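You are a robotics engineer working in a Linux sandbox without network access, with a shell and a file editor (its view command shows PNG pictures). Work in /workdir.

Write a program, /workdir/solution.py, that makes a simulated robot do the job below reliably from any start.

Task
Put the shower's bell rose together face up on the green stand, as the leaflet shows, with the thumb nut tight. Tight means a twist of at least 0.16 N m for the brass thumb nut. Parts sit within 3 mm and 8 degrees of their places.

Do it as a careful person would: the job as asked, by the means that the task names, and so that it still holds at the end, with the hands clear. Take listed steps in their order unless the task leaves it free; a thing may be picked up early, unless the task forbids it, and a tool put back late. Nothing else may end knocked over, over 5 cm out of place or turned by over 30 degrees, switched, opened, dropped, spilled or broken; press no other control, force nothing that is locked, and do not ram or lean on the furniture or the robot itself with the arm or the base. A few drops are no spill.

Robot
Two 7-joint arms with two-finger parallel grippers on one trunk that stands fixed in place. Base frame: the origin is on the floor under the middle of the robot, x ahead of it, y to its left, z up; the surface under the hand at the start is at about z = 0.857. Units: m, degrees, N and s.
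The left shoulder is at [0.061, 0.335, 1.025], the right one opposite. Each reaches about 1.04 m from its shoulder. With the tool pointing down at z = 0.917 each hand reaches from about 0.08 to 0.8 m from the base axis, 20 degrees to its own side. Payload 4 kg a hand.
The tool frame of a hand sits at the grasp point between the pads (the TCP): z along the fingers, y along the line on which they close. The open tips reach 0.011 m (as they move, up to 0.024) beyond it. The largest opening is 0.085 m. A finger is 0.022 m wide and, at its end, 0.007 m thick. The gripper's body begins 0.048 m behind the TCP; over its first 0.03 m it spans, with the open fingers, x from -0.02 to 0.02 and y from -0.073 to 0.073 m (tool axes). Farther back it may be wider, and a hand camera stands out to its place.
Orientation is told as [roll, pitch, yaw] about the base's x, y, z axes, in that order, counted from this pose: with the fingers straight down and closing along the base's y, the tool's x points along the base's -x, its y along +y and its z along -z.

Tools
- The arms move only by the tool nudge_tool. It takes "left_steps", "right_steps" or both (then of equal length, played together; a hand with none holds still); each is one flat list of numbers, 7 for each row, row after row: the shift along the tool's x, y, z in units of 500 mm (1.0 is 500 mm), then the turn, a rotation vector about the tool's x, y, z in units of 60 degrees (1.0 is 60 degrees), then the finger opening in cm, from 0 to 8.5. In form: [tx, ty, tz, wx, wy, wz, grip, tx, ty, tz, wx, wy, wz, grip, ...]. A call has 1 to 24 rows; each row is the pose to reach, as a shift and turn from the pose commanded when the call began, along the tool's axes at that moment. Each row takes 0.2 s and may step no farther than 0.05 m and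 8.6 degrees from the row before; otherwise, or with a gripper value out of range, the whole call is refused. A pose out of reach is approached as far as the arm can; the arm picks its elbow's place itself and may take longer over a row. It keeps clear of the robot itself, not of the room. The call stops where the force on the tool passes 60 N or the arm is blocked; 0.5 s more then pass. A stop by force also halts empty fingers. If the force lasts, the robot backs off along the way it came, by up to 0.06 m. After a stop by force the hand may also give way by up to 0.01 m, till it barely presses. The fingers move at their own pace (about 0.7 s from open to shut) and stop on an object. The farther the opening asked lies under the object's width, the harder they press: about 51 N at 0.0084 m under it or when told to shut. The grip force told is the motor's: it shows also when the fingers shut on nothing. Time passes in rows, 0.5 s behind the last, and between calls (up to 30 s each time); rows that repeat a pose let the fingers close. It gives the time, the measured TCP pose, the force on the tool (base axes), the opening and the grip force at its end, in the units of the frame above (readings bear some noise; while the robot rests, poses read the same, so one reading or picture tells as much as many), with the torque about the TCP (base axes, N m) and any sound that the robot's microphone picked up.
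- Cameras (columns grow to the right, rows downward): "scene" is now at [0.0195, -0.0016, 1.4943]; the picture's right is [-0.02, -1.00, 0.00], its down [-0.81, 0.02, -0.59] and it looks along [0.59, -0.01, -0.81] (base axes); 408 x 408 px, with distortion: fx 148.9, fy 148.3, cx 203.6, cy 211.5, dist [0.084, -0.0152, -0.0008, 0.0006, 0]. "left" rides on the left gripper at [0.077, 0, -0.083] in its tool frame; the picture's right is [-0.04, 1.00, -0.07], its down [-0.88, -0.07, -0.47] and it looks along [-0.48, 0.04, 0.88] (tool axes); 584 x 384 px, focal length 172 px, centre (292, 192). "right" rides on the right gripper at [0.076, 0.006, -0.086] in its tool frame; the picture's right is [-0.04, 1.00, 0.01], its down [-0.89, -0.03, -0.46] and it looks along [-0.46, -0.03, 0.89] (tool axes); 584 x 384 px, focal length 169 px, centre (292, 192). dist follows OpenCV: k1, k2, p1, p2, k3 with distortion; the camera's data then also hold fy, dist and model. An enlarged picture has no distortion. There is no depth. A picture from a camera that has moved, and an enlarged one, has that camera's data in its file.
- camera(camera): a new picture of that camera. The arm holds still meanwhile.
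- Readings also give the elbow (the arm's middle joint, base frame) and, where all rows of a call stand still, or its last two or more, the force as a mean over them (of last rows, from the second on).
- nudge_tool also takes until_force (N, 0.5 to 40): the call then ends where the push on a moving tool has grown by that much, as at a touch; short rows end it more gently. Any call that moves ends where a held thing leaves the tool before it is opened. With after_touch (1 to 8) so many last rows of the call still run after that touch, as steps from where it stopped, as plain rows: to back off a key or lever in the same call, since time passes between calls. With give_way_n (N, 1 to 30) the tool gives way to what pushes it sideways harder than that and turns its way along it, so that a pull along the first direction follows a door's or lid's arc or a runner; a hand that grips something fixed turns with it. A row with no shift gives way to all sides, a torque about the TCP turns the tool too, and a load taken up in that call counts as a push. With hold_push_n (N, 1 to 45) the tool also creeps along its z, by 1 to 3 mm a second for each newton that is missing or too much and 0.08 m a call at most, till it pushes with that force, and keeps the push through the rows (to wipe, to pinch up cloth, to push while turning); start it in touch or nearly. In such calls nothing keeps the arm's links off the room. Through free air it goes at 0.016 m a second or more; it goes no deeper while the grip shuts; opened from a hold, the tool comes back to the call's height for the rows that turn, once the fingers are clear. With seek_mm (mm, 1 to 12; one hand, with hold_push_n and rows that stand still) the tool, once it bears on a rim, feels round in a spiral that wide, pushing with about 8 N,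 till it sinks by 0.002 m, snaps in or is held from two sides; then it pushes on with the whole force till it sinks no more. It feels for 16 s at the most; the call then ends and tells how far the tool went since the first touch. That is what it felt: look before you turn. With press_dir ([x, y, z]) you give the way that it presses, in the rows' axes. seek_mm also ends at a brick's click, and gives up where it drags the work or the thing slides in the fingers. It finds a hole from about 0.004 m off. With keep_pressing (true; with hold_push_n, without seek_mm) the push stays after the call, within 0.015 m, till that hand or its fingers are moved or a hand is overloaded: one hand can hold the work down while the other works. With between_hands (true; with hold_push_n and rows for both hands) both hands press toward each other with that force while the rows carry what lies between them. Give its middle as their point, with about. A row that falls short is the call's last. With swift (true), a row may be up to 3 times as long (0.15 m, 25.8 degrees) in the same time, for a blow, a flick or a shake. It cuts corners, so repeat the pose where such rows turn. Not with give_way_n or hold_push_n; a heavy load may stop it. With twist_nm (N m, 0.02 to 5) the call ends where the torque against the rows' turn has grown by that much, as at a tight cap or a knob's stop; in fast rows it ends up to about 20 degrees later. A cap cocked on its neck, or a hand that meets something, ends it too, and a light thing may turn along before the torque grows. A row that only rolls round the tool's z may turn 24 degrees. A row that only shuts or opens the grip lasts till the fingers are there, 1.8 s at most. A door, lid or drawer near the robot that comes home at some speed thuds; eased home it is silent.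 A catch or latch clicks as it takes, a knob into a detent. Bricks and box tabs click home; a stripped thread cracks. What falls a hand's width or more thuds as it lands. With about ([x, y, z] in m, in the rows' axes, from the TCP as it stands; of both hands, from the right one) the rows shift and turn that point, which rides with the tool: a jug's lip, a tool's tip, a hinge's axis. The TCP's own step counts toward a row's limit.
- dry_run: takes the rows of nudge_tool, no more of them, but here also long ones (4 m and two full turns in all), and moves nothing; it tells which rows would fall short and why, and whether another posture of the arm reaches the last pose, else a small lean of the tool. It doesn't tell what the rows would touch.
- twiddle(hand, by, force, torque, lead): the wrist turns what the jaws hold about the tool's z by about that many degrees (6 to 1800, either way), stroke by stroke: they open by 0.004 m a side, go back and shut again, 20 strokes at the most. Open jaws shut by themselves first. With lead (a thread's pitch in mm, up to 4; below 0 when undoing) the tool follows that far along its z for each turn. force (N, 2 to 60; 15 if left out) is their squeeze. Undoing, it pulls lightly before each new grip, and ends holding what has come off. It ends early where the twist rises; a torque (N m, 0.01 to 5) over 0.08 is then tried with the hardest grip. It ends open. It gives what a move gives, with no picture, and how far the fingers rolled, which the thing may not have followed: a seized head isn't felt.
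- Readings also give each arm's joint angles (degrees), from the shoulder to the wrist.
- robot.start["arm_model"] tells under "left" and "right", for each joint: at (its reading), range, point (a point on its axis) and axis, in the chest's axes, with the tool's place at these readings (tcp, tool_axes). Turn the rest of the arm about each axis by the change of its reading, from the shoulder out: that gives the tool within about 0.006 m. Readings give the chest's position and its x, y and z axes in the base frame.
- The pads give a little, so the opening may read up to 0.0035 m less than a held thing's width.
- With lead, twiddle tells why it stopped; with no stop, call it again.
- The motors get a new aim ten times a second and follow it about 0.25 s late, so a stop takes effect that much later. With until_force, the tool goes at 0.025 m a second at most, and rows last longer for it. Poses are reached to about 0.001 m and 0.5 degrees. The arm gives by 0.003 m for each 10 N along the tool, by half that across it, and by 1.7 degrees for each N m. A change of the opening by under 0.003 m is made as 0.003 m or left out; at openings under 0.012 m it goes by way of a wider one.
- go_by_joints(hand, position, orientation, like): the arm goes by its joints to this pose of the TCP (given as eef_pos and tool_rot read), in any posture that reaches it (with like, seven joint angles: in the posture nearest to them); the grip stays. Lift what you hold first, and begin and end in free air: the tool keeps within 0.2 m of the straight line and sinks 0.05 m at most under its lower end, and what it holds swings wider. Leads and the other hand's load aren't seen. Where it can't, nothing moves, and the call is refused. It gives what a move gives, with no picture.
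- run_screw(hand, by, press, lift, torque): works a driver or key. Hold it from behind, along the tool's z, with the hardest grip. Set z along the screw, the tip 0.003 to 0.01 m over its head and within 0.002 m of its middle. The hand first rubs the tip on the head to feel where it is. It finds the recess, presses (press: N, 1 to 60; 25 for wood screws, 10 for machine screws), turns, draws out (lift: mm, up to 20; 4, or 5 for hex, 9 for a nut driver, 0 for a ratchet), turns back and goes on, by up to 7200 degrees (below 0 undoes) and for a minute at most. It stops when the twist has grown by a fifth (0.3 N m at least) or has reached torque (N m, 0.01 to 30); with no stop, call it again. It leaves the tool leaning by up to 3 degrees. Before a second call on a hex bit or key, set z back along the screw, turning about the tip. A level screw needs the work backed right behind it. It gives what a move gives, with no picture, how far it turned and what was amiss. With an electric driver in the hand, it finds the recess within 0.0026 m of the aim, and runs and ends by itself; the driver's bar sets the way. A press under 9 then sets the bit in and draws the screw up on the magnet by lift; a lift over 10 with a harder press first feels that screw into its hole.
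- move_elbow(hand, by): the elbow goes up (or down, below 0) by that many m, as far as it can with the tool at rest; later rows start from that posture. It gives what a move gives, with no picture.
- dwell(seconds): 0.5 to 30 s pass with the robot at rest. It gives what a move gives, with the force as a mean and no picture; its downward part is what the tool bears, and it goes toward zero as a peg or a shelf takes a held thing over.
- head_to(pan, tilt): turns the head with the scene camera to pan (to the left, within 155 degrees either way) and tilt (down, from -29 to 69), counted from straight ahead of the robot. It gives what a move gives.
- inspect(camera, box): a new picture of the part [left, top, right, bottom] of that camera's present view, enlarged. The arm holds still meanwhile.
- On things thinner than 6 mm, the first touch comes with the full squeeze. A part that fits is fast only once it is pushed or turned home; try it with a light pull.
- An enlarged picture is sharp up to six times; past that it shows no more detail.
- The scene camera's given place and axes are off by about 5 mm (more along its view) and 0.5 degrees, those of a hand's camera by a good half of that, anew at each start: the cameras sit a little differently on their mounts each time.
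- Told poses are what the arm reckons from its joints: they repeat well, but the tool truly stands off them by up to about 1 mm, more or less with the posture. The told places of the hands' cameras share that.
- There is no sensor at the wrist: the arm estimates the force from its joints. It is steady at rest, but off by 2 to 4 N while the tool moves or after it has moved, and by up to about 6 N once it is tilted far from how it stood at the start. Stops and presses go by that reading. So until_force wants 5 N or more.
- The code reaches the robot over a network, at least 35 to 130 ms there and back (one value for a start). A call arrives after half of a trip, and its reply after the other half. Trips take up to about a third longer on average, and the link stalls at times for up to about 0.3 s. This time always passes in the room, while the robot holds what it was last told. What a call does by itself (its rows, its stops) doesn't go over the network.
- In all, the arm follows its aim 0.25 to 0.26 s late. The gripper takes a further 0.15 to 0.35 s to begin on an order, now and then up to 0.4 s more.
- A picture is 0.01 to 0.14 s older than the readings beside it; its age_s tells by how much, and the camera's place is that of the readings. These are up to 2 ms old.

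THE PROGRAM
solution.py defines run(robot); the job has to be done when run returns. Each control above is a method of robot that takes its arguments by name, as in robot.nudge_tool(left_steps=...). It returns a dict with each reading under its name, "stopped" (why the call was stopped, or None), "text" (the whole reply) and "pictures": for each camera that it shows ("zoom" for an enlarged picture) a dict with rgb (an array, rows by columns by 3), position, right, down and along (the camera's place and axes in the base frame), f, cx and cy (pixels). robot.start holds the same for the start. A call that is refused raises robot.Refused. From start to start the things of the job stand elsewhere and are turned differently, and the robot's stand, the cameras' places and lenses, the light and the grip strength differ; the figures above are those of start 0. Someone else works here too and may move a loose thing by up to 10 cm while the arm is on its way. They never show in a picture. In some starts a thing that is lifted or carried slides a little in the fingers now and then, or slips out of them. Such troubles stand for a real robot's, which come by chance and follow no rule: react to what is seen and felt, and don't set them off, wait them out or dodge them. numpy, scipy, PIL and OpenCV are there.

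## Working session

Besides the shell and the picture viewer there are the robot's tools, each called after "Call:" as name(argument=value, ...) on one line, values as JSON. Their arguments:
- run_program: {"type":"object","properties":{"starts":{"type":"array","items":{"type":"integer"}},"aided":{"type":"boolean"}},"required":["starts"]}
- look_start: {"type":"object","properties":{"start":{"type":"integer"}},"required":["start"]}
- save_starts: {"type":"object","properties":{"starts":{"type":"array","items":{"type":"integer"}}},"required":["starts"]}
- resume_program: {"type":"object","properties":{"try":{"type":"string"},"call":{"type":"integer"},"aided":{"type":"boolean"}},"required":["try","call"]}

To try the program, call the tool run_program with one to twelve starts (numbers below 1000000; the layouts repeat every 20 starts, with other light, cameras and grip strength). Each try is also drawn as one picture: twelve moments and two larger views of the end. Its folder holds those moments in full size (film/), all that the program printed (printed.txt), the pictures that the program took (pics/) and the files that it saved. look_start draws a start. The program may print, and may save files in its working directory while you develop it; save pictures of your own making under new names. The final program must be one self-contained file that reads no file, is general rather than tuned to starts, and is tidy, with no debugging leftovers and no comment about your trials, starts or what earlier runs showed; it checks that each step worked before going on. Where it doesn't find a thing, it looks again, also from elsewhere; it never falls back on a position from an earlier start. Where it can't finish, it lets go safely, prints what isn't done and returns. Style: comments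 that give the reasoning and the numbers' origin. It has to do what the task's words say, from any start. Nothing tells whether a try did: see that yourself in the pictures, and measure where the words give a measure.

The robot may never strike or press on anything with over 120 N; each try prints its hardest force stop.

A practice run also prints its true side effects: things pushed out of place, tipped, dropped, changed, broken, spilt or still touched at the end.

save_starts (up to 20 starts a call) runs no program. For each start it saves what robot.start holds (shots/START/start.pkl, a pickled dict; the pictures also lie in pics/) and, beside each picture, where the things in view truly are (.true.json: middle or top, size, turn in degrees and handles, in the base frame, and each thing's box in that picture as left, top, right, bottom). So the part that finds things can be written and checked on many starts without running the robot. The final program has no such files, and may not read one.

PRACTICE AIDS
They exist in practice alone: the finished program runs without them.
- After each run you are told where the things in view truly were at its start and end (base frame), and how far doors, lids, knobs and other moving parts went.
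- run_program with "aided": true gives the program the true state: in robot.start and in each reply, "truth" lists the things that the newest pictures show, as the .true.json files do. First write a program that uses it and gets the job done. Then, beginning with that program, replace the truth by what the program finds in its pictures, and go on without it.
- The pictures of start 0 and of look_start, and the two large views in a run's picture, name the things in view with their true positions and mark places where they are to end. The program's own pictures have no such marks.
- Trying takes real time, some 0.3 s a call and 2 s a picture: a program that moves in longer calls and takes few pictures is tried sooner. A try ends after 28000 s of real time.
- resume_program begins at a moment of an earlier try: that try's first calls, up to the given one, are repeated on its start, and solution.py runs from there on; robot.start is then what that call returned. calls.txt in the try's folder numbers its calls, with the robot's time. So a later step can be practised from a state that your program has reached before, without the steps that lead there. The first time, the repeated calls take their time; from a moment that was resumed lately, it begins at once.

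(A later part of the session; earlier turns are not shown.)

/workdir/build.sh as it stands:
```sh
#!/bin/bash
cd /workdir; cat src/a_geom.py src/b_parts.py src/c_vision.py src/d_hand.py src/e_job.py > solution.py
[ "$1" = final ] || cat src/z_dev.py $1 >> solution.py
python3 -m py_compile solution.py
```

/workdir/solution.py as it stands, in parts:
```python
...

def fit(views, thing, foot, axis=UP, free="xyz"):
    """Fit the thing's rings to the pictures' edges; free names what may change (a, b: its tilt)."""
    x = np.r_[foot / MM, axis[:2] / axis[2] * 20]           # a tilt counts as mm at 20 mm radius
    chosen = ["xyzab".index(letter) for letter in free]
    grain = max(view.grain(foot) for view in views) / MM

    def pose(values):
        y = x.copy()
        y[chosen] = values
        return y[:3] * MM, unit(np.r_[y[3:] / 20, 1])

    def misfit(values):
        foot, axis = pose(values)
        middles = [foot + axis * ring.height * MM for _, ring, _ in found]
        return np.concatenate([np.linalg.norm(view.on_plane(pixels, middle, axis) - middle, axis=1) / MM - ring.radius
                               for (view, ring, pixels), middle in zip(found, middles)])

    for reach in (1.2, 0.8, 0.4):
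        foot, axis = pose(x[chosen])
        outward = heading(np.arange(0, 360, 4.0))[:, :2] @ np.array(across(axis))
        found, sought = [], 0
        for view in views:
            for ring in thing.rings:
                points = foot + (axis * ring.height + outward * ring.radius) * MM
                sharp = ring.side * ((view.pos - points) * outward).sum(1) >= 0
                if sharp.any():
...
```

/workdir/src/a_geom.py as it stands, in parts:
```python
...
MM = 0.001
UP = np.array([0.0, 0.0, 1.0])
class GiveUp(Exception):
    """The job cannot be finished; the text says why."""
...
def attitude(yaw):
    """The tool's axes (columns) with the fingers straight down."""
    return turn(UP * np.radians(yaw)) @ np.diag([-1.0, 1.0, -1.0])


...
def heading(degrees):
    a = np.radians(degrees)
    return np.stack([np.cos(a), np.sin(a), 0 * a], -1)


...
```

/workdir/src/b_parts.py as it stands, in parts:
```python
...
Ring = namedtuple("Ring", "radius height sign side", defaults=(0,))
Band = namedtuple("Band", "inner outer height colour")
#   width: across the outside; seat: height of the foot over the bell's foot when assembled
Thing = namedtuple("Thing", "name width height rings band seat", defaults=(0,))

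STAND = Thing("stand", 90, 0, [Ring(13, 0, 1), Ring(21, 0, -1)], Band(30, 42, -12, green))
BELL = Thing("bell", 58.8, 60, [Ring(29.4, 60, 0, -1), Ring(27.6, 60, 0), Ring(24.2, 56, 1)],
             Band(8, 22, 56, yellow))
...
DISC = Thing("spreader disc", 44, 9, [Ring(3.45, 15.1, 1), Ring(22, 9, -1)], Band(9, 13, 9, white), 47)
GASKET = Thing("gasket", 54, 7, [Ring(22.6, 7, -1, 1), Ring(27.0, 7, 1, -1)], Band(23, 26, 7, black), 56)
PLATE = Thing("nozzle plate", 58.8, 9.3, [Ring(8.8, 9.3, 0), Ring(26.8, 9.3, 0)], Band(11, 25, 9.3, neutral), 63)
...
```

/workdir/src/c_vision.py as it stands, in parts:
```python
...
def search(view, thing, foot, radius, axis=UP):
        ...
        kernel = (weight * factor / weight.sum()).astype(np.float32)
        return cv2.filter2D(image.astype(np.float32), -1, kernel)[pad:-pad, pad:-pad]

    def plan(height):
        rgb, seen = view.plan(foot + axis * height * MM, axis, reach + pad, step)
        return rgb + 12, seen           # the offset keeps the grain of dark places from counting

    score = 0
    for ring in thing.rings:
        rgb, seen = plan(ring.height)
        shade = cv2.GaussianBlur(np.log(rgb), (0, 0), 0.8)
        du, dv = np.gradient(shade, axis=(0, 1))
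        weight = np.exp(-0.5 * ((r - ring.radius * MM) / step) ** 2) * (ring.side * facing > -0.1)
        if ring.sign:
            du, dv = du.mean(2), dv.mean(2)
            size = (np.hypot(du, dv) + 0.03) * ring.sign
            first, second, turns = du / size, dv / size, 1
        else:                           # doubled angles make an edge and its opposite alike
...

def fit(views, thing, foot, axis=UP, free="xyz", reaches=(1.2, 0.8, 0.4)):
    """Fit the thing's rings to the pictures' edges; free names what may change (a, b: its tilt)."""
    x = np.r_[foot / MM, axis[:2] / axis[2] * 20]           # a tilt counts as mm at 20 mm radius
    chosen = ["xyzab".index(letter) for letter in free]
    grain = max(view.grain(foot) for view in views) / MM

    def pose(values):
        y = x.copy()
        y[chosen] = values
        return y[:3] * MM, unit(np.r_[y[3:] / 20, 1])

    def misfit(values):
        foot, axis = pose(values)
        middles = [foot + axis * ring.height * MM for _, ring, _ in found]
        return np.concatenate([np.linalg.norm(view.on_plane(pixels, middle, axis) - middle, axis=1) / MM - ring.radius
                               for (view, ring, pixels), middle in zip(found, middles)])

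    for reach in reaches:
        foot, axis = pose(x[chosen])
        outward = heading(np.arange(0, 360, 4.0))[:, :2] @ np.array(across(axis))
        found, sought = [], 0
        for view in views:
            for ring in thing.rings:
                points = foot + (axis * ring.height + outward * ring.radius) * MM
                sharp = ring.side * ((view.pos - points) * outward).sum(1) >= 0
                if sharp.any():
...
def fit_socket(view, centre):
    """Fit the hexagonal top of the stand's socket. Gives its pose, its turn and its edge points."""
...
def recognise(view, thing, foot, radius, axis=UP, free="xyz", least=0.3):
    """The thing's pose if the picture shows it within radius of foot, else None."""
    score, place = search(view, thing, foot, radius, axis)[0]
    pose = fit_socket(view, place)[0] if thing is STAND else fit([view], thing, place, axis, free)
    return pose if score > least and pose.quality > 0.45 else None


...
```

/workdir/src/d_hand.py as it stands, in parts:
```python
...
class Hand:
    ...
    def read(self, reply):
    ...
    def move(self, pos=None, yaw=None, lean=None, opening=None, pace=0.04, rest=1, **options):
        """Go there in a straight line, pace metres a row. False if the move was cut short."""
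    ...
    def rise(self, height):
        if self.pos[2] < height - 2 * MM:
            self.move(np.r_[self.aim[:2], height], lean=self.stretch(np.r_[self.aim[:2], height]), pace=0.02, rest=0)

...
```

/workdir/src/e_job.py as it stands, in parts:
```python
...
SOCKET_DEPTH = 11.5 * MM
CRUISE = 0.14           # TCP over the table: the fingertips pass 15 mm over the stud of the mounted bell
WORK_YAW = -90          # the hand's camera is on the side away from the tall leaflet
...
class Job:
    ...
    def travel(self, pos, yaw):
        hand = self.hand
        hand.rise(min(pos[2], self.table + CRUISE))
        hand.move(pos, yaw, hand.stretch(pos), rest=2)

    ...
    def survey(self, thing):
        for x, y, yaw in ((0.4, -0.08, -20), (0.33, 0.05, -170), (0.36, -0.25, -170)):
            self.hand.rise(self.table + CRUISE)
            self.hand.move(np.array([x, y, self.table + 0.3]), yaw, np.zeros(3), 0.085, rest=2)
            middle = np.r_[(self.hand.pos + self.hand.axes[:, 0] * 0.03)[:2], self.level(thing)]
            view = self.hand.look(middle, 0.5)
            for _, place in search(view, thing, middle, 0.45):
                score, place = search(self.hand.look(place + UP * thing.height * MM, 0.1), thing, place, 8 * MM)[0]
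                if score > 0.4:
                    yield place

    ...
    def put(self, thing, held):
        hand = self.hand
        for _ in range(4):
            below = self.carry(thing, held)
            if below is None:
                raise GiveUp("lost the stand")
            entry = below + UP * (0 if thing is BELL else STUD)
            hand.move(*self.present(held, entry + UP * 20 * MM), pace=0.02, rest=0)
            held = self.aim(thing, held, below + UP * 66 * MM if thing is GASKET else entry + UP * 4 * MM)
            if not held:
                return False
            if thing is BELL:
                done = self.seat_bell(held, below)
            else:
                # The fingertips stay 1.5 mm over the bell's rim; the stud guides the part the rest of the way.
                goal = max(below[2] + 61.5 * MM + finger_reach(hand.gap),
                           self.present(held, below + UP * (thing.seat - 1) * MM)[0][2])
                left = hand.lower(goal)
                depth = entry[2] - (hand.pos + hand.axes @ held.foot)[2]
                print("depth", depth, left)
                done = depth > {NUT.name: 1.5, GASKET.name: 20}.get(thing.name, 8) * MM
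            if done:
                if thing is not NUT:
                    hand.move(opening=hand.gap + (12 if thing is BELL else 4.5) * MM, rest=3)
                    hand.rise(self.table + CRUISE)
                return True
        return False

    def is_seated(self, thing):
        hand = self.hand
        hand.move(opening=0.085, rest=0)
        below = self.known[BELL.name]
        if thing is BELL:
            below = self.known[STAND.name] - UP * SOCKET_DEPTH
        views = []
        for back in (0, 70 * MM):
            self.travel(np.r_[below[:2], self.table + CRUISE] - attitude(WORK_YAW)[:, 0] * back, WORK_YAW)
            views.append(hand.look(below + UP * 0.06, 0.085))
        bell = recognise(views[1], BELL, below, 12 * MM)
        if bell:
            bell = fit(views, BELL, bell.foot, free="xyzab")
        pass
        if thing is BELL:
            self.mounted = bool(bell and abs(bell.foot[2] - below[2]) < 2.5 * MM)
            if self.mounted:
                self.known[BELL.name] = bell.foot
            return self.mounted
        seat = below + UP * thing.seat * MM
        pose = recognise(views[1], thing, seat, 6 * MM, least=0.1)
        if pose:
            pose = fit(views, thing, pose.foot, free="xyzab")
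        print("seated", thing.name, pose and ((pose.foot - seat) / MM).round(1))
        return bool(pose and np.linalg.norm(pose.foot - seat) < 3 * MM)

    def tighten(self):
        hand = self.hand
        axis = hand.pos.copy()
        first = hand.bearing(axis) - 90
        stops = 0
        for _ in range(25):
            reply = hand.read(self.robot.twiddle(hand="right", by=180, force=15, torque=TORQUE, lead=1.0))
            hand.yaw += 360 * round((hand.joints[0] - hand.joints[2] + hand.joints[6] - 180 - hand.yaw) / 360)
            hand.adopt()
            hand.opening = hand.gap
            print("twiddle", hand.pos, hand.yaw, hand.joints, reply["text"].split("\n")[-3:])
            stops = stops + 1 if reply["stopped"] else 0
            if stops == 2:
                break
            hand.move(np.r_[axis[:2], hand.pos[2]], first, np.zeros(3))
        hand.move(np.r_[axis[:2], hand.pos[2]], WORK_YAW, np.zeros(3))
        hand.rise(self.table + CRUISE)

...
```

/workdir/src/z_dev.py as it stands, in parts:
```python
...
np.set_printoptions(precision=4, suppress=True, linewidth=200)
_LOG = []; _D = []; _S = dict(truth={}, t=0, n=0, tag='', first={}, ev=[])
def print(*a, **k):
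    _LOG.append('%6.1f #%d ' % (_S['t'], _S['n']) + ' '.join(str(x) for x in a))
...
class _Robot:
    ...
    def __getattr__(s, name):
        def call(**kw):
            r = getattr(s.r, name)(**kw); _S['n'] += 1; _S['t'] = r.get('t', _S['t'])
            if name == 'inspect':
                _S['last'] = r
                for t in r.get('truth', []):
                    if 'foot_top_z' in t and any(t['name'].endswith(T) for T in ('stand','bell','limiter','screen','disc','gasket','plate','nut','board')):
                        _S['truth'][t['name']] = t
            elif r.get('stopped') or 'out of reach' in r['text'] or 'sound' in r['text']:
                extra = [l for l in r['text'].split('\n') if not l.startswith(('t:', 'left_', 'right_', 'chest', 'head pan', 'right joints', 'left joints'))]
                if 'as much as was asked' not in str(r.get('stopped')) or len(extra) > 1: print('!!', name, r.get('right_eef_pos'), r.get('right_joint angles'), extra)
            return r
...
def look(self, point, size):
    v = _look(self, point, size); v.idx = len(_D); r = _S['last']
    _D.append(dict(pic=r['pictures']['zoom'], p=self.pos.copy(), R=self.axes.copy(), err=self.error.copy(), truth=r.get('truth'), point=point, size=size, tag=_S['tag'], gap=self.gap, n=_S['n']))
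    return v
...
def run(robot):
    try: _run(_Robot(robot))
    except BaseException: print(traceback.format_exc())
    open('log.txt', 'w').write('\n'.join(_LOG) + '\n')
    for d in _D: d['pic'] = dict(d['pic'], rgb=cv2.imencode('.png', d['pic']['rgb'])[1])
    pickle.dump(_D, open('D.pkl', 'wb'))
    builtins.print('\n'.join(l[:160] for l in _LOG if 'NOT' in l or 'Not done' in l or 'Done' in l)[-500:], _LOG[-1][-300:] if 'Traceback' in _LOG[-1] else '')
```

```bash
cd /workdir && python3 - <<'E'
p='src/c_vision.py'; s=open(p).read()
s=s.replace('''def fit(views, thing, foot, axis=UP, free="xyz", reaches=(1.2, 0.8, 0.4)):''','''def fit(views, thing, foot, axis=UP, free="xyz"):''').replace("for reach in reaches:","for reach in (1.2, 0.8, 0.4):")
s=s.replace("""            for ring in thing.rings:
                points = foot""","""            for ring in thing.rings + list(thing.faint):
                points = foot""")
s=s.replace("""    pose = fit_socket(view, place)[0] if thing is STAND else fit([view], thing, place, axis, free)
    return pose if score > least and pose.quality > 0.45 else None
""","""    if score < least:
        return None
    pose = fit_socket(view, place)[0] if thing is STAND else fit([view], thing, place, axis, free)
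    if pose.quality < 0.6 and thing is not STAND:       # a shadow's edge can draw the search off by a wall's width
        others = [fit([view], thing, place + shift, axis, free) for shift in heading(np.arange(0, 360, 45)) * 3 * MM]
        pose = max([pose] + others, key=lambda pose: pose.quality)
    return pose if pose.quality > 0.45 else None
""")
open(p,'w').write(s)
p='src/b_parts.py'; s=open(p).read()
s=s.replace('''"name width height rings band seat", defaults=(0,))''','''"name width height rings band seat faint", defaults=(0, ()))''')
s=s.replace("Band(23, 26, 7, black), 56)","Band(23, 26, 7, black), 56,\n               [Ring(22.6, 7, 1, -1), Ring(27.0, 7, -1, 1)])")
open(p,'w').write(s)
p='src/e_job.py'; s=open(p).read()
a=s.index("    def is_seated"); b=s.index("    def tighten")
s=s[:a]+'''    def is_seated(self, thing):
        hand = self.hand
        hand.rise(self.table + CRUISE)
        hand.move(opening=0.085, rest=0)
        seat = self.known[STAND.name] - UP * SOCKET_DEPTH if thing is BELL else self.known[BELL.name] + UP * thing.seat * MM
        views = []
        for offset in ((0, 0, 0), (-0.045, 0.045, 0)):
            self.travel(np.r_[seat[:2], self.table + CRUISE] + attitude(WORK_YAW) @ offset, WORK_YAW)
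            views.append(hand.look(seat + UP * thing.height * MM, 0.085))
        pose = recognise(views[0], thing, seat, 8 * MM, least=0.1)
        if not pose:
            return False
        pose = fit(views, thing, pose.foot, free="xyzab")
        print("seated", thing.name, ((pose.foot - seat) / MM).round(1), np.degrees(pose.axis[:2]).round(1), round(pose.quality, 2))
        if np.linalg.norm(pose.foot - seat) > 3 * MM:
            return False
        if thing is BELL:
            self.mounted = True
            self.known[BELL.name] = pose.foot
        return True

'''+s[b:]
s=s.replace("GASKET.name: 20}","GASKET.name: 18}")
s=s.replace('''                self.hand.rise(self.table + CRUISE)
            else:
                raise GiveUp(f"the {thing.name} is not in place")''','''                print("NOT PLACED", thing.name, "gap", self.hand.gap)
                self.hand.rise(self.table + CRUISE)
            else:
                raise GiveUp(f"the {thing.name} is not in place")''')
s=s.replace('''reply["text"].split("\\n")[-3:])''','''reply.get("fingers rolled"))''')
open(p,'w').write(s)
p='src/z_dev.py'; s=open(p).read()
s=s.replace("""        def call(**kw):
            r = getattr(s.r, name)(**kw); _S['n'] += 1; _S['t'] = r.get('t', _S['t'])
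""","""        def call(**kw):
            r = getattr(s.r, name)(**kw); _S['n'] += 1; _S['t'] = r.get('t', _S['t'])
            _C.append((_S['n'], name, _S['t'], _S['tag'], r.get('right_eef_pos'), r.get('right_tool_rot'), r.get('right_finger_gap'), r.get('right_force'), r.get('right_torque'), r.get('right_joint angles'), r.get('stopped')))
""").replace("_LOG = []; _D = [];","_LOG = []; _D = []; _C = [];").replace("pickle.dump(_D, open('D.pkl', 'wb'))","pickle.dump(_D, open('D.pkl', 'wb')); pickle.dump(_C, open('C.pkl', 'wb'))")
open(p,'w').write(s)
E
./build.sh; nproc
```

```text
2
```

Call:
run_program(starts=[41,42,43,44,46,47,48,49,50,51], aided=true)

```text
start 41: the program ran to its end; ended at 695 s after 328 calls; force stops 0; side effects: none; picture: runs/021_start41/film.png
truly, at the start (base frame, m): green holding stand middle [0.351, -0.135, 0.881], turned -10.0 degrees; chrome bell middle [0.369, 0.007, 0.911], turned -112.0 degrees; green flow limiter middle [0.291, 0.008, 0.876], turned -58.0 degrees; yellow grit screen middle [0.262, 0.118, 0.876], turned -128.0 degrees; white spreader disc middle [0.277, 0.171, 0.879], turned -169.0 degrees; black rubber gasket middle [0.344, 0.2, 0.875], turned -174.0 degrees; grey nozzle plate middle [0.338, 0.089, 0.876], turned 51.0 degrees; brass thumb nut middle [0.262, 0.074, 0.879], turned -16.0 degrees; mini shower gel bottle flip top middle [0.511, -0.161, 0.94], turned to -0.0 degrees (shut 0.0, open 150.0); mini shower gel bottle flip top middle [0.514, -0.21, 0.94], turned to -0.0 degrees (shut 0.0, open 150.0); mini shower gel bottle flip top middle [0.521, -0.259, 0.94], turned to -0.0 degrees (shut 0.0, open 150.0); mini shower gel bottle middle [0.512, -0.161, 0.9], turned -84.0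 degrees; mini shower gel bottle middle [0.515, -0.21, 0.9], turned -84.0 degrees; mini shower gel bottle middle [0.522, -0.259, 0.9], turned -84.0 degrees; empty bulb box middle [0.554, 0.302, 0.943], turned -93.0 degrees; comb middle [0.488, 0.17, 0.868], turned 100.0 degrees
truly, at the end (base frame, m): 
truly, parts that move: mini shower gel bottle flip top turns from 0 (shut) to 150 (open) degrees: -0 at the start, -0 to -0 on the way, -0 at the end; mini shower gel bottle flip top turns from 0 (shut) to 150 (open) degrees: -0 at the start, -0 to -0 on the way, -0 at the end; mini shower gel bottle flip top turns from 0 (shut) to 150 (open) degrees: -0 at the start, -0 to -0 on the way, -0 at the end; left top bench drawer slides from 0 (shut) to 400 (open) mm: 0 at the start, 0 to 0 on the way, 0 at the end; mini shower gel bottle flip top turns from 0 (shut) to 150 (open) degrees: -0 at the start, -0 to -0 on the way, -0 at the end
 695.1 #328 Done.

start 42: the program ran to its end; ended at 566 s after 340 calls; force stops 0; side effects: none; picture: runs/021_start42/film.png
truly, at the start (base frame, m): green holding stand middle [0.484, -0.233, 0.881], turned -33.0 degrees; chrome bell middle [0.495, -0.065, 0.911], turned -33.0 degrees; green flow limiter middle [0.386, -0.089, 0.876], turned -16.0 degrees; yellow grit screen middle [0.371, 0.044, 0.876], turned -12.0 degrees; white spreader disc middle [0.39, 0.117, 0.879], turned -14.0 degrees; black rubber gasket middle [0.499, 0.015, 0.875], turned -82.0 degrees; grey nozzle plate middle [0.48, 0.092, 0.876], turned 45.0 degrees; brass thumb nut middle [0.395, -0.041, 0.879], turned 106.0 degrees; blue parts board middle [0.449, 0.022, 0.871], turned -86.0 degrees; empty bulb box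 middle [0.679, 0.153, 0.943], turned -97.0 degrees; comb middle [0.627, 0.016, 0.868], turned 105.0 degrees; nail brush middle [0.595, -0.134, 0.88], turned 87.0 degrees; mini shower gel bottle flip top middle [0.602, -0.305, 0.94], turned to -0.0 degrees (shut 0.0, open 150.0); mini shower gel bottle flip top middle [0.602, -0.354, 0.94], turned to -0.0 degrees (shut 0.0, open 150.0); mini shower gel bottle middle [0.603, -0.305, 0.9], turned -88.0 degrees; empty soap pack middle [0.63, -0.23, 0.887], turned -68.0 degrees
truly, at the end (base frame, m): green holding stand middle [0.484, -0.233, 0.881], turned -33.0 degrees; chrome bell middle [0.485, -0.233, 0.926], turned -34.0 degrees; green flow limiter middle [0.485, -0.234, 0.918], turned 65.0 degrees; yellow grit screen middle [0.485, -0.233, 0.928], turned 72.0 degrees; white spreader disc middle [0.485, -0.233, 0.94], turned 42.0 degrees; black rubber gasket middle [0.484, -0.234, 0.945], turned -85.0 degrees; grey nozzle plate middle [0.485, -0.233, 0.953], turned 39.0 degrees; brass thumb nut middle [0.485, -0.233, 0.965], turned 111.0 degrees; mini shower gel bottle flip top middle [0.602, -0.305, 0.94], turned to -0.0 degrees (shut 0.0, open 150.0); mini shower gel bottle flip top middle [0.602, -0.354, 0.94], turned to -0.0 degrees (shut 0.0, open 150.0); mini shower gel bottle middle [0.603, -0.305, 0.9], turned -88.0 degrees; mini shower gel bottle middle [0.603, -0.354, 0.9], turned -88.0 degrees; mini shower gel bottle flip top middle [0.606, -0.404, 0.94], turned to -0.0 degrees (shut 0.0, open 150.0); empty soap pack middle [0.63, -0.23, 0.887], turned -68.0 degrees; mini shower gel bottle middle [0.607, -0.404, 0.9], turned -88.0 degrees; nail brush middle [0.595, -0.134, 0.88], turned 87.0 degrees
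truly, parts that move: mini shower gel bottle flip top turns from 0 (shut) to 150 (open) degrees: -0 at the start, -0 to -0 on the way, -0 at the end; mini shower gel bottle flip top turns from 0 (shut) to 150 (open) degrees: -0 at the start, -0 to -0 on the way, -0 at the end; mini shower gel bottle flip top turns from 0 (shut) to 150 (open) degrees: -0 at the start, -0 to -0 on the way, -0 at the end; mini shower gel bottle flip top turns from 0 (shut) to 150 (open) degrees: -0 at the start, -0 to -0 on the way, -0 at the end; left top bench drawer slides from 0 (shut) to 400 (open) mm: 0 at the start, 0 to 0 on the way, 0 at the end
 323.6 #271 NOT PLACED thumb nut gap 0.032
 566.2 #340 Done.

start 43: the program ran to its end; ended at 602 s after 365 calls; force stops 0; side effects: none; picture: runs/021_start43/film.png
truly, at the start (base frame, m): green holding stand middle [0.472, -0.181, 0.867], turned 179.0 degrees; chrome bell middle [0.441, -0.022, 0.897], turned -80.0 degrees; green flow limiter middle [0.353, -0.02, 0.862], turned -84.0 degrees; yellow grit screen middle [0.364, 0.094, 0.862], turned 107.0 degrees; white spreader disc middle [0.358, 0.152, 0.865], turned 37.0 degrees; black rubber gasket middle [0.443, 0.059, 0.861], turned -39.0 degrees; grey nozzle plate middle [0.434, 0.136, 0.862], turned -137.0 degrees; brass thumb nut middle [0.358, 0.019, 0.865], turned -25.0 degrees; blue parts board middle [0.397, 0.066, 0.857], turned -87.0 degrees; comb middle [0.579, 0.117, 0.854], turned 94.0 degrees; empty bulb box middle [0.66, 0.241, 0.929], turned -99.0 degrees; mini shower gel bottle flip top middle [0.564, -0.214, 0.926], turned to -0.0 degrees (shut 0.0, open 150.0); mini shower gel bottle flip top middle [0.562, -0.263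, 0.926], turned to -0.0 degrees (shut 0.0, open 150.0); nail brush middle [0.564, -0.042, 0.866], turned 85.0 degrees; mini shower gel bottle middle [0.565, -0.214, 0.886], turned -90.0 degrees; mini shower gel bottle flip top middle [0.563, -0.313, 0.926], turned to -0.0 degrees (shut 0.0, open 150.0)
truly, at the end (base frame, m): green holding stand middle [0.472, -0.181, 0.867], turned 178.0 degrees; chrome bell middle [0.472, -0.181, 0.911], turned -63.0 degrees; green flow limiter middle [0.472, -0.181, 0.904], turned -91.0 degrees; yellow grit screen middle [0.472, -0.181, 0.914], turned 139.0 degrees; white spreader disc middle [0.472, -0.182, 0.926], turned 33.0 degrees; black rubber gasket middle [0.471, -0.181, 0.931], turned -45.0 degrees; grey nozzle plate middle [0.471, -0.181, 0.938], turned -99.0 degrees; brass thumb nut middle [0.472, -0.181, 0.951], turned -58.0 degrees; mini shower gel bottle flip top middle [0.564, -0.214, 0.926], turned to -0.0 degrees (shut 0.0, open 150.0); mini shower gel bottle flip top middle [0.562, -0.263, 0.926], turned to -0.0 degrees (shut 0.0, open 150.0); mini shower gel bottle middle [0.565, -0.214, 0.886], turned -90.0 degrees; mini shower gel bottle flip top middle [0.563, -0.313, 0.926], turned to -0.0 degrees (shut 0.0, open 150.0); mini shower gel bottle middle [0.563, -0.263, 0.886], turned -90.0 degrees; mini shower gel bottle middle [0.564, -0.313, 0.886], turned -90.0 degrees; empty soap pack middle [0.595, -0.141, 0.873], turned -70.0 degrees; boxed guest soap middle [0.562, -0.388, 0.859], turned -93.0 degrees
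truly, parts that move: mini shower gel bottle flip top turns from 0 (shut) to 150 (open) degrees: -0 at the start, -0 to -0 on the way, -0 at the end; mini shower gel bottle flip top turns from 0 (shut) to 150 (open) degrees: -0 at the start, -0 to -0 on the way, -0 at the end; mini shower gel bottle flip top turns from 0 (shut) to 150 (open) degrees: -0 at the start, -0 to -0 on the way, -0 at the end; left top bench drawer slides from 0 (shut) to 400 (open) mm: 0 at the start, 0 to 0 on the way, 0 at the end; mini shower gel bottle flip top turns from 0 (shut) to 150 (open) degrees: -0 at the start, -0 to -0 on the way, -0 at the end
 199.3 #158 NOT PLACED grit screen gap 0.0379
 602.3 #365 Done.

start 44: the program ran to its end; ended at 532 s after 319 calls; force stops 0; side effects: none; picture: runs/021_start44/film.png
truly, at the start (base frame, m): green holding stand middle [0.477, -0.193, 0.878], turned 96.0 degrees; chrome bell middle [0.464, 0.02, 0.908], turned -71.0 degrees; green flow limiter middle [0.367, -0.021, 0.873], turned -65.0 degrees; yellow grit screen middle [0.332, 0.111, 0.873], turned 30.0 degrees; white spreader disc middle [0.318, 0.176, 0.876], turned 64.0 degrees; black rubber gasket middle [0.401, 0.203, 0.872], turned -45.0 degrees; grey nozzle plate middle [0.432, 0.131, 0.873], turned -117.0 degrees; brass thumb nut middle [0.371, 0.06, 0.876], turned 87.0 degrees; blue parts board middle [0.405, 0.099, 0.868], turned -77.0 degrees; mini shower gel bottle flip top middle [0.582, -0.198, 0.936], turned to -0.0 degrees (shut 0.0, open 150.0); mini shower gel bottle flip top middle [0.584, -0.247, 0.936], turned to -0.0 degrees (shut 0.0, open 150.0); mini shower gel bottle flip top middle [0.589, -0.296, 0.936], turned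 to -0.0 degrees (shut 0.0, open 150.0); mini shower gel bottle middle [0.583, -0.198, 0.897], turned -86.0 degrees; mini shower gel bottle middle [0.585, -0.247, 0.897], turned -86.0 degrees; comb middle [0.572, 0.134, 0.865], turned 98.0 degrees; mini shower gel bottle middle [0.59, -0.296, 0.897], turned -86.0 degrees
truly, at the end (base frame, m): green holding stand middle [0.477, -0.193, 0.878], turned 96.0 degrees; chrome bell middle [0.477, -0.193, 0.922], turned -85.0 degrees; green flow limiter middle [0.478, -0.194, 0.915], turned -1.0 degrees; yellow grit screen middle [0.477, -0.193, 0.925], turned 105.0 degrees; white spreader disc middle [0.477, -0.193, 0.937], turned 139.0 degrees; black rubber gasket middle [0.476, -0.193, 0.941], turned -46.0 degrees; grey nozzle plate middle [0.477, -0.193, 0.949], turned -119.0 degrees; brass thumb nut middle [0.477, -0.193, 0.962], turned 45.0 degrees; mini shower gel bottle flip top middle [0.584, -0.247, 0.936], turned to -0.0 degrees (shut 0.0, open 150.0); mini shower gel bottle flip top middle [0.582, -0.198, 0.936], turned to -0.0 degrees (shut 0.0, open 150.0); mini shower gel bottle flip top middle [0.589, -0.296, 0.936], turned to -0.0 degrees (shut 0.0, open 150.0); mini shower gel bottle middle [0.585, -0.247, 0.897], turned -86.0 degrees; mini shower gel bottle middle [0.583, -0.198, 0.897], turned -86.0 degrees; mini shower gel bottle middle [0.59, -0.296, 0.897], turned -86.0 degrees; empty soap pack middle [0.607, -0.122, 0.883], turned -66.0 degrees; boxed guest soap middle [0.594, -0.372, 0.88], turned -89.0 degrees
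truly, parts that move: mini shower gel bottle flip top turns from 0 (shut) to 150 (open) degrees: -0 at the start, -0 to -0 on the way, -0 at the end; mini shower gel bottle flip top turns from 0 (shut) to 150 (open) degrees: -0 at the start, -0 to -0 on the way, -0 at the end; mini shower gel bottle flip top turns from 0 (shut) to 150 (open) degrees: -0 at the start, -0 to -0 on the way, -0 at the end; left top bench drawer slides from 0 (shut) to 400 (open) mm: 0 at the start, 0 to 0 on the way, 0 at the end; mini shower gel bottle flip top turns from 0 (shut) to 150 (open) degrees: -0 at the start, -0 to -0 on the way, -0 at the end; left second bench drawer slides from 0 (shut) to 400 (open) mm: 0 at the start, 0 to 0 on the way, 0 at the end
 531.7 #319 Done.

start 46: the program ran to its end; ended at 259 s after 202 calls; force stops 0; side effects: rose gasket is still touched; picture: runs/021_start46/film.png
truly, at the start (base frame, m): 
truly, at the end (base frame, m): green holding stand middle [0.402, -0.298, 0.882], turned -63.0 degrees; chrome bell middle [0.402, -0.298, 0.926], turned -7.0 degrees; green flow limiter middle [0.402, -0.298, 0.919], turned -143.0 degrees; yellow grit screen middle [0.402, -0.298, 0.928], turned -175.0 degrees; white spreader disc middle [0.402, -0.299, 0.94], turned 92.0 degrees; black rubber gasket middle [0.402, -0.336, 0.988], turned -52.0 degrees; grey nozzle plate middle [0.393, 0.061, 0.876], turned -96.0 degrees; brass thumb nut middle [0.29, -0.041, 0.879], turned 23.0 degrees; mini shower gel bottle flip top middle [0.5, -0.335, 0.94], turned to -0.0 degrees (shut 0.0, open 150.0); mini shower gel bottle flip top middle [0.498, -0.384, 0.94], turned to -0.0 degrees (shut 0.0, open 150.0); mini shower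 gel bottle middle [0.501, -0.335, 0.9], turned -90.0 degrees; mini shower gel bottle middle [0.499, -0.384, 0.9], turned -90.0 degrees; mini shower gel bottle flip top middle [0.5, -0.434, 0.94], turned to -0.0 degrees (shut 0.0, open 150.0); mini shower gel bottle middle [0.501, -0.434, 0.9], turned -90.0 degrees; empty soap pack middle [0.53, -0.262, 0.887], turned -70.0 degrees; nail brush middle [0.499, -0.164, 0.881], turned 85.0 degrees
truly, parts that move: mini shower gel bottle flip top turns from 0 (shut) to 150 (open) degrees: -0 at the start, -0 to -0 on the way, -0 at the end; mini shower gel bottle flip top turns from 0 (shut) to 150 (open) degrees: -0 at the start, -0 to -0 on the way, -0 at the end; mini shower gel bottle flip top turns from 0 (shut) to 150 (open) degrees: -0 at the start, -0 to -0 on the way, -0 at the end
 258.7 #202 Not done: lost the stand

start 47: the program ran to its end; ended at 535 s after 313 calls; force stops 0; side effects: none; picture: runs/021_start47/film.png
truly, at the start (base frame, m): green holding stand middle [0.376, -0.271, 0.876], turned -44.0 degrees; chrome bell middle [0.339, -0.066, 0.906], turned -43.0 degrees; green flow limiter middle [0.26, -0.046, 0.871], turned -92.0 degrees; yellow grit screen middle [0.258, 0.047, 0.87], turned 96.0 degrees; white spreader disc middle [0.264, 0.115, 0.873], turned 163.0 degrees; black rubber gasket middle [0.323, 0.134, 0.869], turned -43.0 degrees; grey nozzle plate middle [0.344, 0.019, 0.87], turned -179.0 degrees; brass thumb nut middle [0.245, 0.001, 0.874], turned 1.0 degrees; empty bulb box middle [0.539, 0.177, 0.938], turned -92.0 degrees; comb middle [0.53, 0.04, 0.863], turned 110.0 degrees; mini shower gel bottle flip top middle [0.497, -0.285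, 0.934], turned to -0.0 degrees (shut 0.0, open 150.0); mini shower gel bottle flip top middle [0.5, -0.334, 0.934], turned to -0.0 degrees (shut 0.0, open 150.0); mini shower gel bottle flip top middle [0.508, -0.384, 0.934], turned to -0.0 degrees (shut 0.0, open 150.0); blue parts board middle [0.298, 0.024, 0.866], turned -89.0 degrees; mini shower gel bottle middle [0.498, -0.285, 0.894], turned -83.0 degrees; nail brush middle [0.477, -0.115, 0.875], turned 92.0 degrees
truly, at the end (base frame, m): green holding stand middle [0.376, -0.271, 0.876], turned -45.0 degrees; chrome bell middle [0.376, -0.271, 0.92], turned -47.0 degrees; green flow limiter middle [0.376, -0.271, 0.913], turned -91.0 degrees; yellow grit screen middle [0.376, -0.27, 0.922], turned 91.0 degrees; white spreader disc middle [0.376, -0.27, 0.934], turned -166.0 degrees; black rubber gasket middle [0.375, -0.27, 0.939], turned -45.0 degrees; grey nozzle plate middle [0.377, -0.271, 0.947], turned -126.0 degrees; brass thumb nut middle [0.376, -0.271, 0.96], turned -39.0 degrees; mini shower gel bottle flip top middle [0.5, -0.334, 0.934], turned to -0.0 degrees (shut 0.0, open 150.0); mini shower gel bottle flip top middle [0.497, -0.285, 0.934], turned to -0.0 degrees (shut 0.0, open 150.0); mini shower gel bottle flip top middle [0.508, -0.384, 0.934], turned to -0.0 degrees (shut 0.0, open 150.0); mini shower gel bottle middle [0.501, -0.334, 0.894], turned -83.0 degrees; mini shower gel bottle middle [0.498, -0.285, 0.894], turned -83.0 degrees; mini shower gel bottle middle [0.508, -0.384, 0.894], turned -83.0 degrees; empty soap pack middle [0.518, -0.209, 0.881], turned -63.0 degrees; boxed guest soap middle [0.515, -0.459, 0.868], turned -86.0 degrees
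truly, parts that move: mini shower gel bottle flip top turns from 0 (shut) to 150 (open) degrees: -0 at the start, -0 to -0 on the way, -0 at the end; mini shower gel bottle flip top turns from 0 (shut) to 150 (open) degrees: -0 at the start, -0 to -0 on the way, -0 at the end; mini shower gel bottle flip top turns from 0 (shut) to 150 (open) degrees: -0 at the start, -0 to -0 on the way, -0 at the end; left top bench drawer slides from 0 (shut) to 400 (open) mm: 0 at the start, 0 to 0 on the way, 0 at the end; mini shower gel bottle flip top turns from 0 (shut) to 150 (open) degrees: -0 at the start, -0 to -0 on the way, -0 at the end
 254.8 #212 NOT SEATED gasket
 534.4 #313 Done.

start 48: the program ran to its end; ended at 483 s after 336 calls; force stops 1, the hardest at 60 N; side effects: none; picture: runs/021_start48/film.png
truly, at the start (base frame, m): green holding stand middle [0.328, -0.305, 0.885], turned 4.0 degrees; chrome bell middle [0.354, -0.122, 0.915], turned -134.0 degrees; green flow limiter middle [0.263, -0.111, 0.88], turned -140.0 degrees; yellow grit screen middle [0.274, 0.01, 0.879], turned -19.0 degrees; white spreader disc middle [0.286, 0.058, 0.882], turned -86.0 degrees; black rubber gasket middle [0.338, -0.018, 0.878], turned 4.0 degrees; grey nozzle plate middle [0.374, 0.041, 0.879], turned 80.0 degrees; brass thumb nut middle [0.266, -0.031, 0.883], turned 143.0 degrees; mini shower gel bottle flip top middle [0.456, -0.357, 0.943], turned to -0.0 degrees (shut 0.0, open 150.0); mini shower gel bottle flip top middle [0.448, -0.406, 0.943], turned to -0.0 degrees (shut 0.0, open 150.0); mini shower gel bottle flip top middle [0.444, -0.456, 0.943], turned to -0.0 degrees (shut 0.0, open 150.0); mini shower gel bottle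 middle [0.456, -0.357, 0.903], turned -96.0 degrees; mini shower gel bottle middle [0.449, -0.406, 0.903], turned -96.0 degrees; empty bulb box middle [0.598, 0.085, 0.947], turned -105.0 degrees; comb middle [0.469, 0.02, 0.872], turned 86.0 degrees; mini shower gel bottle middle [0.445, -0.456, 0.903], turned -96.0 degrees
truly, at the end (base frame, m): green holding stand middle [0.329, -0.305, 0.885], turned -1.0 degrees; chrome bell middle [0.329, -0.305, 0.929], turned -121.0 degrees; green flow limiter middle [0.33, -0.305, 0.922], turned -138.0 degrees; yellow grit screen middle [0.329, -0.304, 0.932], turned -31.0 degrees; white spreader disc middle [0.329, -0.304, 0.944], turned -98.0 degrees; black rubber gasket middle [0.331, -0.304, 0.95], turned -3.0 degrees; grey nozzle plate middle [0.329, -0.306, 0.958], turned 15.0 degrees; brass thumb nut middle [0.329, -0.305, 0.971], turned 129.0 degrees; mini shower gel bottle flip top middle [0.456, -0.357, 0.943], turned to -0.0 degrees (shut 0.0, open 150.0); mini shower gel bottle flip top middle [0.448, -0.406, 0.943], turned to -0.0 degrees (shut 0.0, open 150.0); mini shower gel bottle middle [0.456, -0.357, 0.903], turned -96.0 degrees; mini shower gel bottle middle [0.449, -0.406, 0.903], turned -96.0 degrees; mini shower gel bottle flip top middle [0.444, -0.456, 0.943], turned to -0.0 degrees (shut 0.0, open 150.0); mini shower gel bottle middle [0.445, -0.456, 0.903], turned -96.0 degrees; empty soap pack middle [0.493, -0.288, 0.89], turned -76.0 degrees; nail brush middle [0.474, -0.187, 0.884], turned 79.0 degrees
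truly, parts that move: mini shower gel bottle flip top turns from 0 (shut) to 150 (open) degrees: -0 at the start, -0 to -0 on the way, -0 at the end; mini shower gel bottle flip top turns from 0 (shut) to 150 (open) degrees: -0 at the start, -0 to -0 on the way, -0 at the end; mini shower gel bottle flip top turns from 0 (shut) to 150 (open) degrees: -0 at the start, -0 to -0 on the way, -0 at the end; left top bench drawer slides from 0 (shut) to 400 (open) mm: 0 at the start, 0 to 0 on the way, 0 at the end; mini shower gel bottle flip top turns from 0 (shut) to 150 (open) degrees: -0 at the start, -0 to -0 on the way, -0 at the end
 270.4 #242 NOT SEATED gasket
 305.5 #275 NOT SEATED nozzle plate
 482.6 #336 Done.

start 49: the program ran to its end; ended at 271 s after 223 calls; force stops 0; side effects: none; picture: runs/021_start49/film.png
truly, at the start (base frame, m): green holding stand middle [0.378, -0.326, 0.871], turned -81.0 degrees; chrome bell middle [0.437, -0.086, 0.901], turned -16.0 degrees; green flow limiter middle [0.335, -0.12, 0.866], turned 133.0 degrees; yellow grit screen middle [0.333, 0.011, 0.866], turned 121.0 degrees; white spreader disc middle [0.325, 0.067, 0.869], turned 154.0 degrees; black rubber gasket middle [0.4, -0.01, 0.865], turned -94.0 degrees; grey nozzle plate middle [0.407, 0.071, 0.866], turned 171.0 degrees; brass thumb nut middle [0.326, -0.046, 0.869], turned -128.0 degrees; mini shower gel bottle flip top middle [0.54, -0.316, 0.93], turned to -0.0 degrees (shut 0.0, open 150.0); mini shower gel bottle flip top middle [0.538, -0.365, 0.93], turned to -0.0 degrees (shut 0.0, open 150.0); mini shower gel bottle flip top middle [0.54, -0.415, 0.93], turned to -0.0 degrees (shut 0.0, open 150.0); blue parts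 board middle [0.38, -0.006, 0.861], turned -79.0 degrees; mini shower gel bottle middle [0.54, -0.316, 0.89], turned -89.0 degrees; empty bulb box middle [0.627, 0.14, 0.933], turned -98.0 degrees; mini shower gel bottle middle [0.539, -0.365, 0.89], turned -89.0 degrees; comb middle [0.578, 0.007, 0.858], turned 80.0 degrees
truly, at the end (base frame, m): green holding stand middle [0.378, -0.326, 0.871], turned -81.0 degrees; chrome bell middle [0.378, -0.326, 0.915], turned -22.0 degrees; green flow limiter middle [0.378, -0.326, 0.908], turned -160.0 degrees; yellow grit screen middle [0.379, -0.326, 0.918], turned 110.0 degrees; white spreader disc middle [0.379, -0.326, 0.93], turned 149.0 degrees; black rubber gasket middle [0.376, -0.326, 0.937], turned -93.0 degrees; grey nozzle plate middle [0.407, 0.071, 0.866], turned 171.0 degrees; brass thumb nut middle [0.326, -0.046, 0.869], turned -128.0 degrees; mini shower gel bottle flip top middle [0.54, -0.316, 0.93], turned to -0.0 degrees (shut 0.0, open 150.0); mini shower gel bottle flip top middle [0.538, -0.365, 0.93], turned to -0.0 degrees (shut 0.0, open 150.0); mini shower gel bottle middle [0.54, -0.316, 0.89], turned -89.0 degrees; mini shower gel bottle flip top middle [0.54, -0.415, 0.93], turned to -0.0 degrees (shut 0.0, open 150.0); mini shower gel bottle middle [0.539, -0.365, 0.89], turned -89.0 degrees; nail brush middle [0.537, -0.145, 0.87], turned 86.0 degrees; empty soap pack middle [0.569, -0.242, 0.877], turned -69.0 degrees; mini shower gel bottle middle [0.541, -0.415, 0.89], turned -89.0 degrees
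truly, parts that move: mini shower gel bottle flip top turns from 0 (shut) to 150 (open) degrees: -0 at the start, -0 to -0 on the way, -0 at the end; mini shower gel bottle flip top turns from 0 (shut) to 150 (open) degrees: -0 at the start, -0 to -0 on the way, -0 at the end; mini shower gel bottle flip top turns from 0 (shut) to 150 (open) degrees: -0 at the start, -0 to -0 on the way, -0 at the end; mini shower gel bottle flip top turns from 0 (shut) to 150 (open) degrees: -0 at the start, -0 to -0 on the way, -0 at the end; left top bench drawer slides from 0 (shut) to 400 (open) mm: 0 at the start, 0 to 0 on the way, 0 at the end
 249.8 #201 NOT PLACED gasket gap 0.0068
 269.9 #223 Not done: I cannot find the gasket

start 50: the program ran to its end; ended at 540 s after 325 calls; force stops 0; side effects: none; picture: runs/021_start50/film.png
truly, at the start (base frame, m): green holding stand middle [0.434, -0.217, 0.88], turned 89.0 degrees; chrome bell middle [0.46, -0.057, 0.91], turned -162.0 degrees; green flow limiter middle [0.367, -0.05, 0.875], turned -23.0 degrees; yellow grit screen middle [0.359, 0.034, 0.874], turned 90.0 degrees; white spreader disc middle [0.358, 0.14, 0.877], turned -137.0 degrees; black rubber gasket middle [0.433, 0.121, 0.873], turned -19.0 degrees; grey nozzle plate middle [0.428, 0.045, 0.874], turned -21.0 degrees; brass thumb nut middle [0.365, -0.004, 0.877], turned 22.0 degrees; mini shower gel bottle flip top middle [0.605, -0.273, 0.938], turned to -0.0 degrees (shut 0.0, open 150.0); mini shower gel bottle flip top middle [0.605, -0.322, 0.938], turned to -0.0 degrees (shut 0.0, open 150.0); blue parts board middle [0.412, 0.03, 0.87], turned -85.0 degrees; mini shower gel bottle middle [0.605, -0.273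, 0.898], turned -87.0 degrees; mini shower gel bottle flip top middle [0.609, -0.372, 0.938], turned to -0.0 degrees (shut 0.0, open 150.0); mini shower gel bottle middle [0.606, -0.322, 0.898], turned -87.0 degrees; nail brush middle [0.595, -0.102, 0.879], turned 88.0 degrees; empty soap pack middle [0.631, -0.198, 0.885], turned -67.0 degrees
truly, at the end (base frame, m): green holding stand middle [0.434, -0.217, 0.88], turned 82.0 degrees; chrome bell middle [0.434, -0.217, 0.924], turned -161.0 degrees; green flow limiter middle [0.433, -0.216, 0.917], turned -31.0 degrees; yellow grit screen middle [0.434, -0.217, 0.926], turned 34.0 degrees; white spreader disc middle [0.434, -0.217, 0.938], turned -150.0 degrees; black rubber gasket middle [0.433, -0.216, 0.943], turned -27.0 degrees; grey nozzle plate middle [0.434, -0.216, 0.951], turned -30.0 degrees; brass thumb nut middle [0.434, -0.217, 0.963], turned -17.0 degrees; mini shower gel bottle flip top middle [0.605, -0.273, 0.938], turned to -0.0 degrees (shut 0.0, open 150.0); mini shower gel bottle flip top middle [0.605, -0.322, 0.938], turned to -0.0 degrees (shut 0.0, open 150.0); mini shower gel bottle middle [0.605, -0.273, 0.898], turned -87.0 degrees; mini shower gel bottle middle [0.606, -0.322, 0.898], turned -87.0 degrees; mini shower gel bottle flip top middle [0.609, -0.372, 0.938], turned to -0.0 degrees (shut 0.0, open 150.0); mini shower gel bottle middle [0.61, -0.372, 0.898], turned -87.0 degrees; empty soap pack middle [0.631, -0.198, 0.885], turned -67.0 degrees; nail brush middle [0.595, -0.102, 0.879], turned 88.0 degrees
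truly, parts that move: mini shower gel bottle flip top turns from 0 (shut) to 150 (open) degrees: -0 at the start, -0 to -0 on the way, -0 at the end; mini shower gel bottle flip top turns from 0 (shut) to 150 (open) degrees: -0 at the start, -0 to -0 on the way, -0 at the end; mini shower gel bottle flip top turns from 0 (shut) to 150 (open) degrees: -0 at the start, -0 to -0 on the way, -0 at the end; left top bench drawer slides from 0 (shut) to 400 (open) mm: 0 at the start, 0 to 0 on the way, 0 at the end; mini shower gel bottle flip top turns from 0 (shut) to 150 (open) degrees: -0 at the start, -0 to -0 on the way, -0 at the end
 270.4 #231 NOT SEATED gasket
 540.4 #325 Done.

start 51: the program ran to its end; ended at 300 s after 267 calls; force stops 0; side effects: rose nut is still touched; picture: runs/021_start51/film.png
truly, at the start (base frame, m): green holding stand middle [0.408, -0.188, 0.867], turned 26.0 degrees; chrome bell middle [0.411, -0.023, 0.897], turned 168.0 degrees; green flow limiter middle [0.328, 0.006, 0.862], turned -66.0 degrees; yellow grit screen middle [0.362, 0.109, 0.862], turned 155.0 degrees; white spreader disc middle [0.37, 0.194, 0.865], turned -50.0 degrees; black rubber gasket middle [0.431, 0.056, 0.861], turned -85.0 degrees; grey nozzle plate middle [0.455, 0.141, 0.862], turned -147.0 degrees; brass thumb nut middle [0.335, 0.067, 0.865], turned -84.0 degrees; mini shower gel bottle flip top middle [0.534, -0.227, 0.926], turned to -0.0 degrees (shut 0.0, open 150.0); mini shower gel bottle flip top middle [0.53, -0.276, 0.926], turned to -0.0 degrees (shut 0.0, open 150.0); mini shower gel bottle flip top middle [0.529, -0.326, 0.926], turned to -0.0 degrees (shut 0.0, open 150.0); mini shower gel bottle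 middle [0.535, -0.227, 0.886], turned -93.0 degrees; mini shower gel bottle middle [0.531, -0.276, 0.886], turned -93.0 degrees; mini shower gel bottle middle [0.53, -0.326, 0.886], turned -93.0 degrees; empty soap pack middle [0.568, -0.155, 0.873], turned -73.0 degrees; boxed guest soap middle [0.524, -0.401, 0.879], turned -15.0 degrees
truly, at the end (base frame, m): 
truly, parts that move: mini shower gel bottle flip top turns from 0 (shut) to 150 (open) degrees: -0 at the start, -0 to -0 on the way, -0 at the end; mini shower gel bottle flip top turns from 0 (shut) to 150 (open) degrees: -0 at the start, -0 to -0 on the way, -0 at the end; mini shower gel bottle flip top turns from 0 (shut) to 150 (open) degrees: -0 at the start, -0 to -0 on the way, -0 at the end; left top bench drawer slides from 0 (shut) to 400 (open) mm: 0 at the start, 0 to 0 on the way, 0 at the end; mini shower gel bottle flip top turns from 0 (shut) to 150 (open) degrees: -0 at the start, -0 to -0 on the way, -0 at the end
 169.5 #144 NOT PLACED spreader disc gap 0.0853
 238.3 #210 NOT SEATED gasket
 300.1 #267 Not done: lost the stand
```

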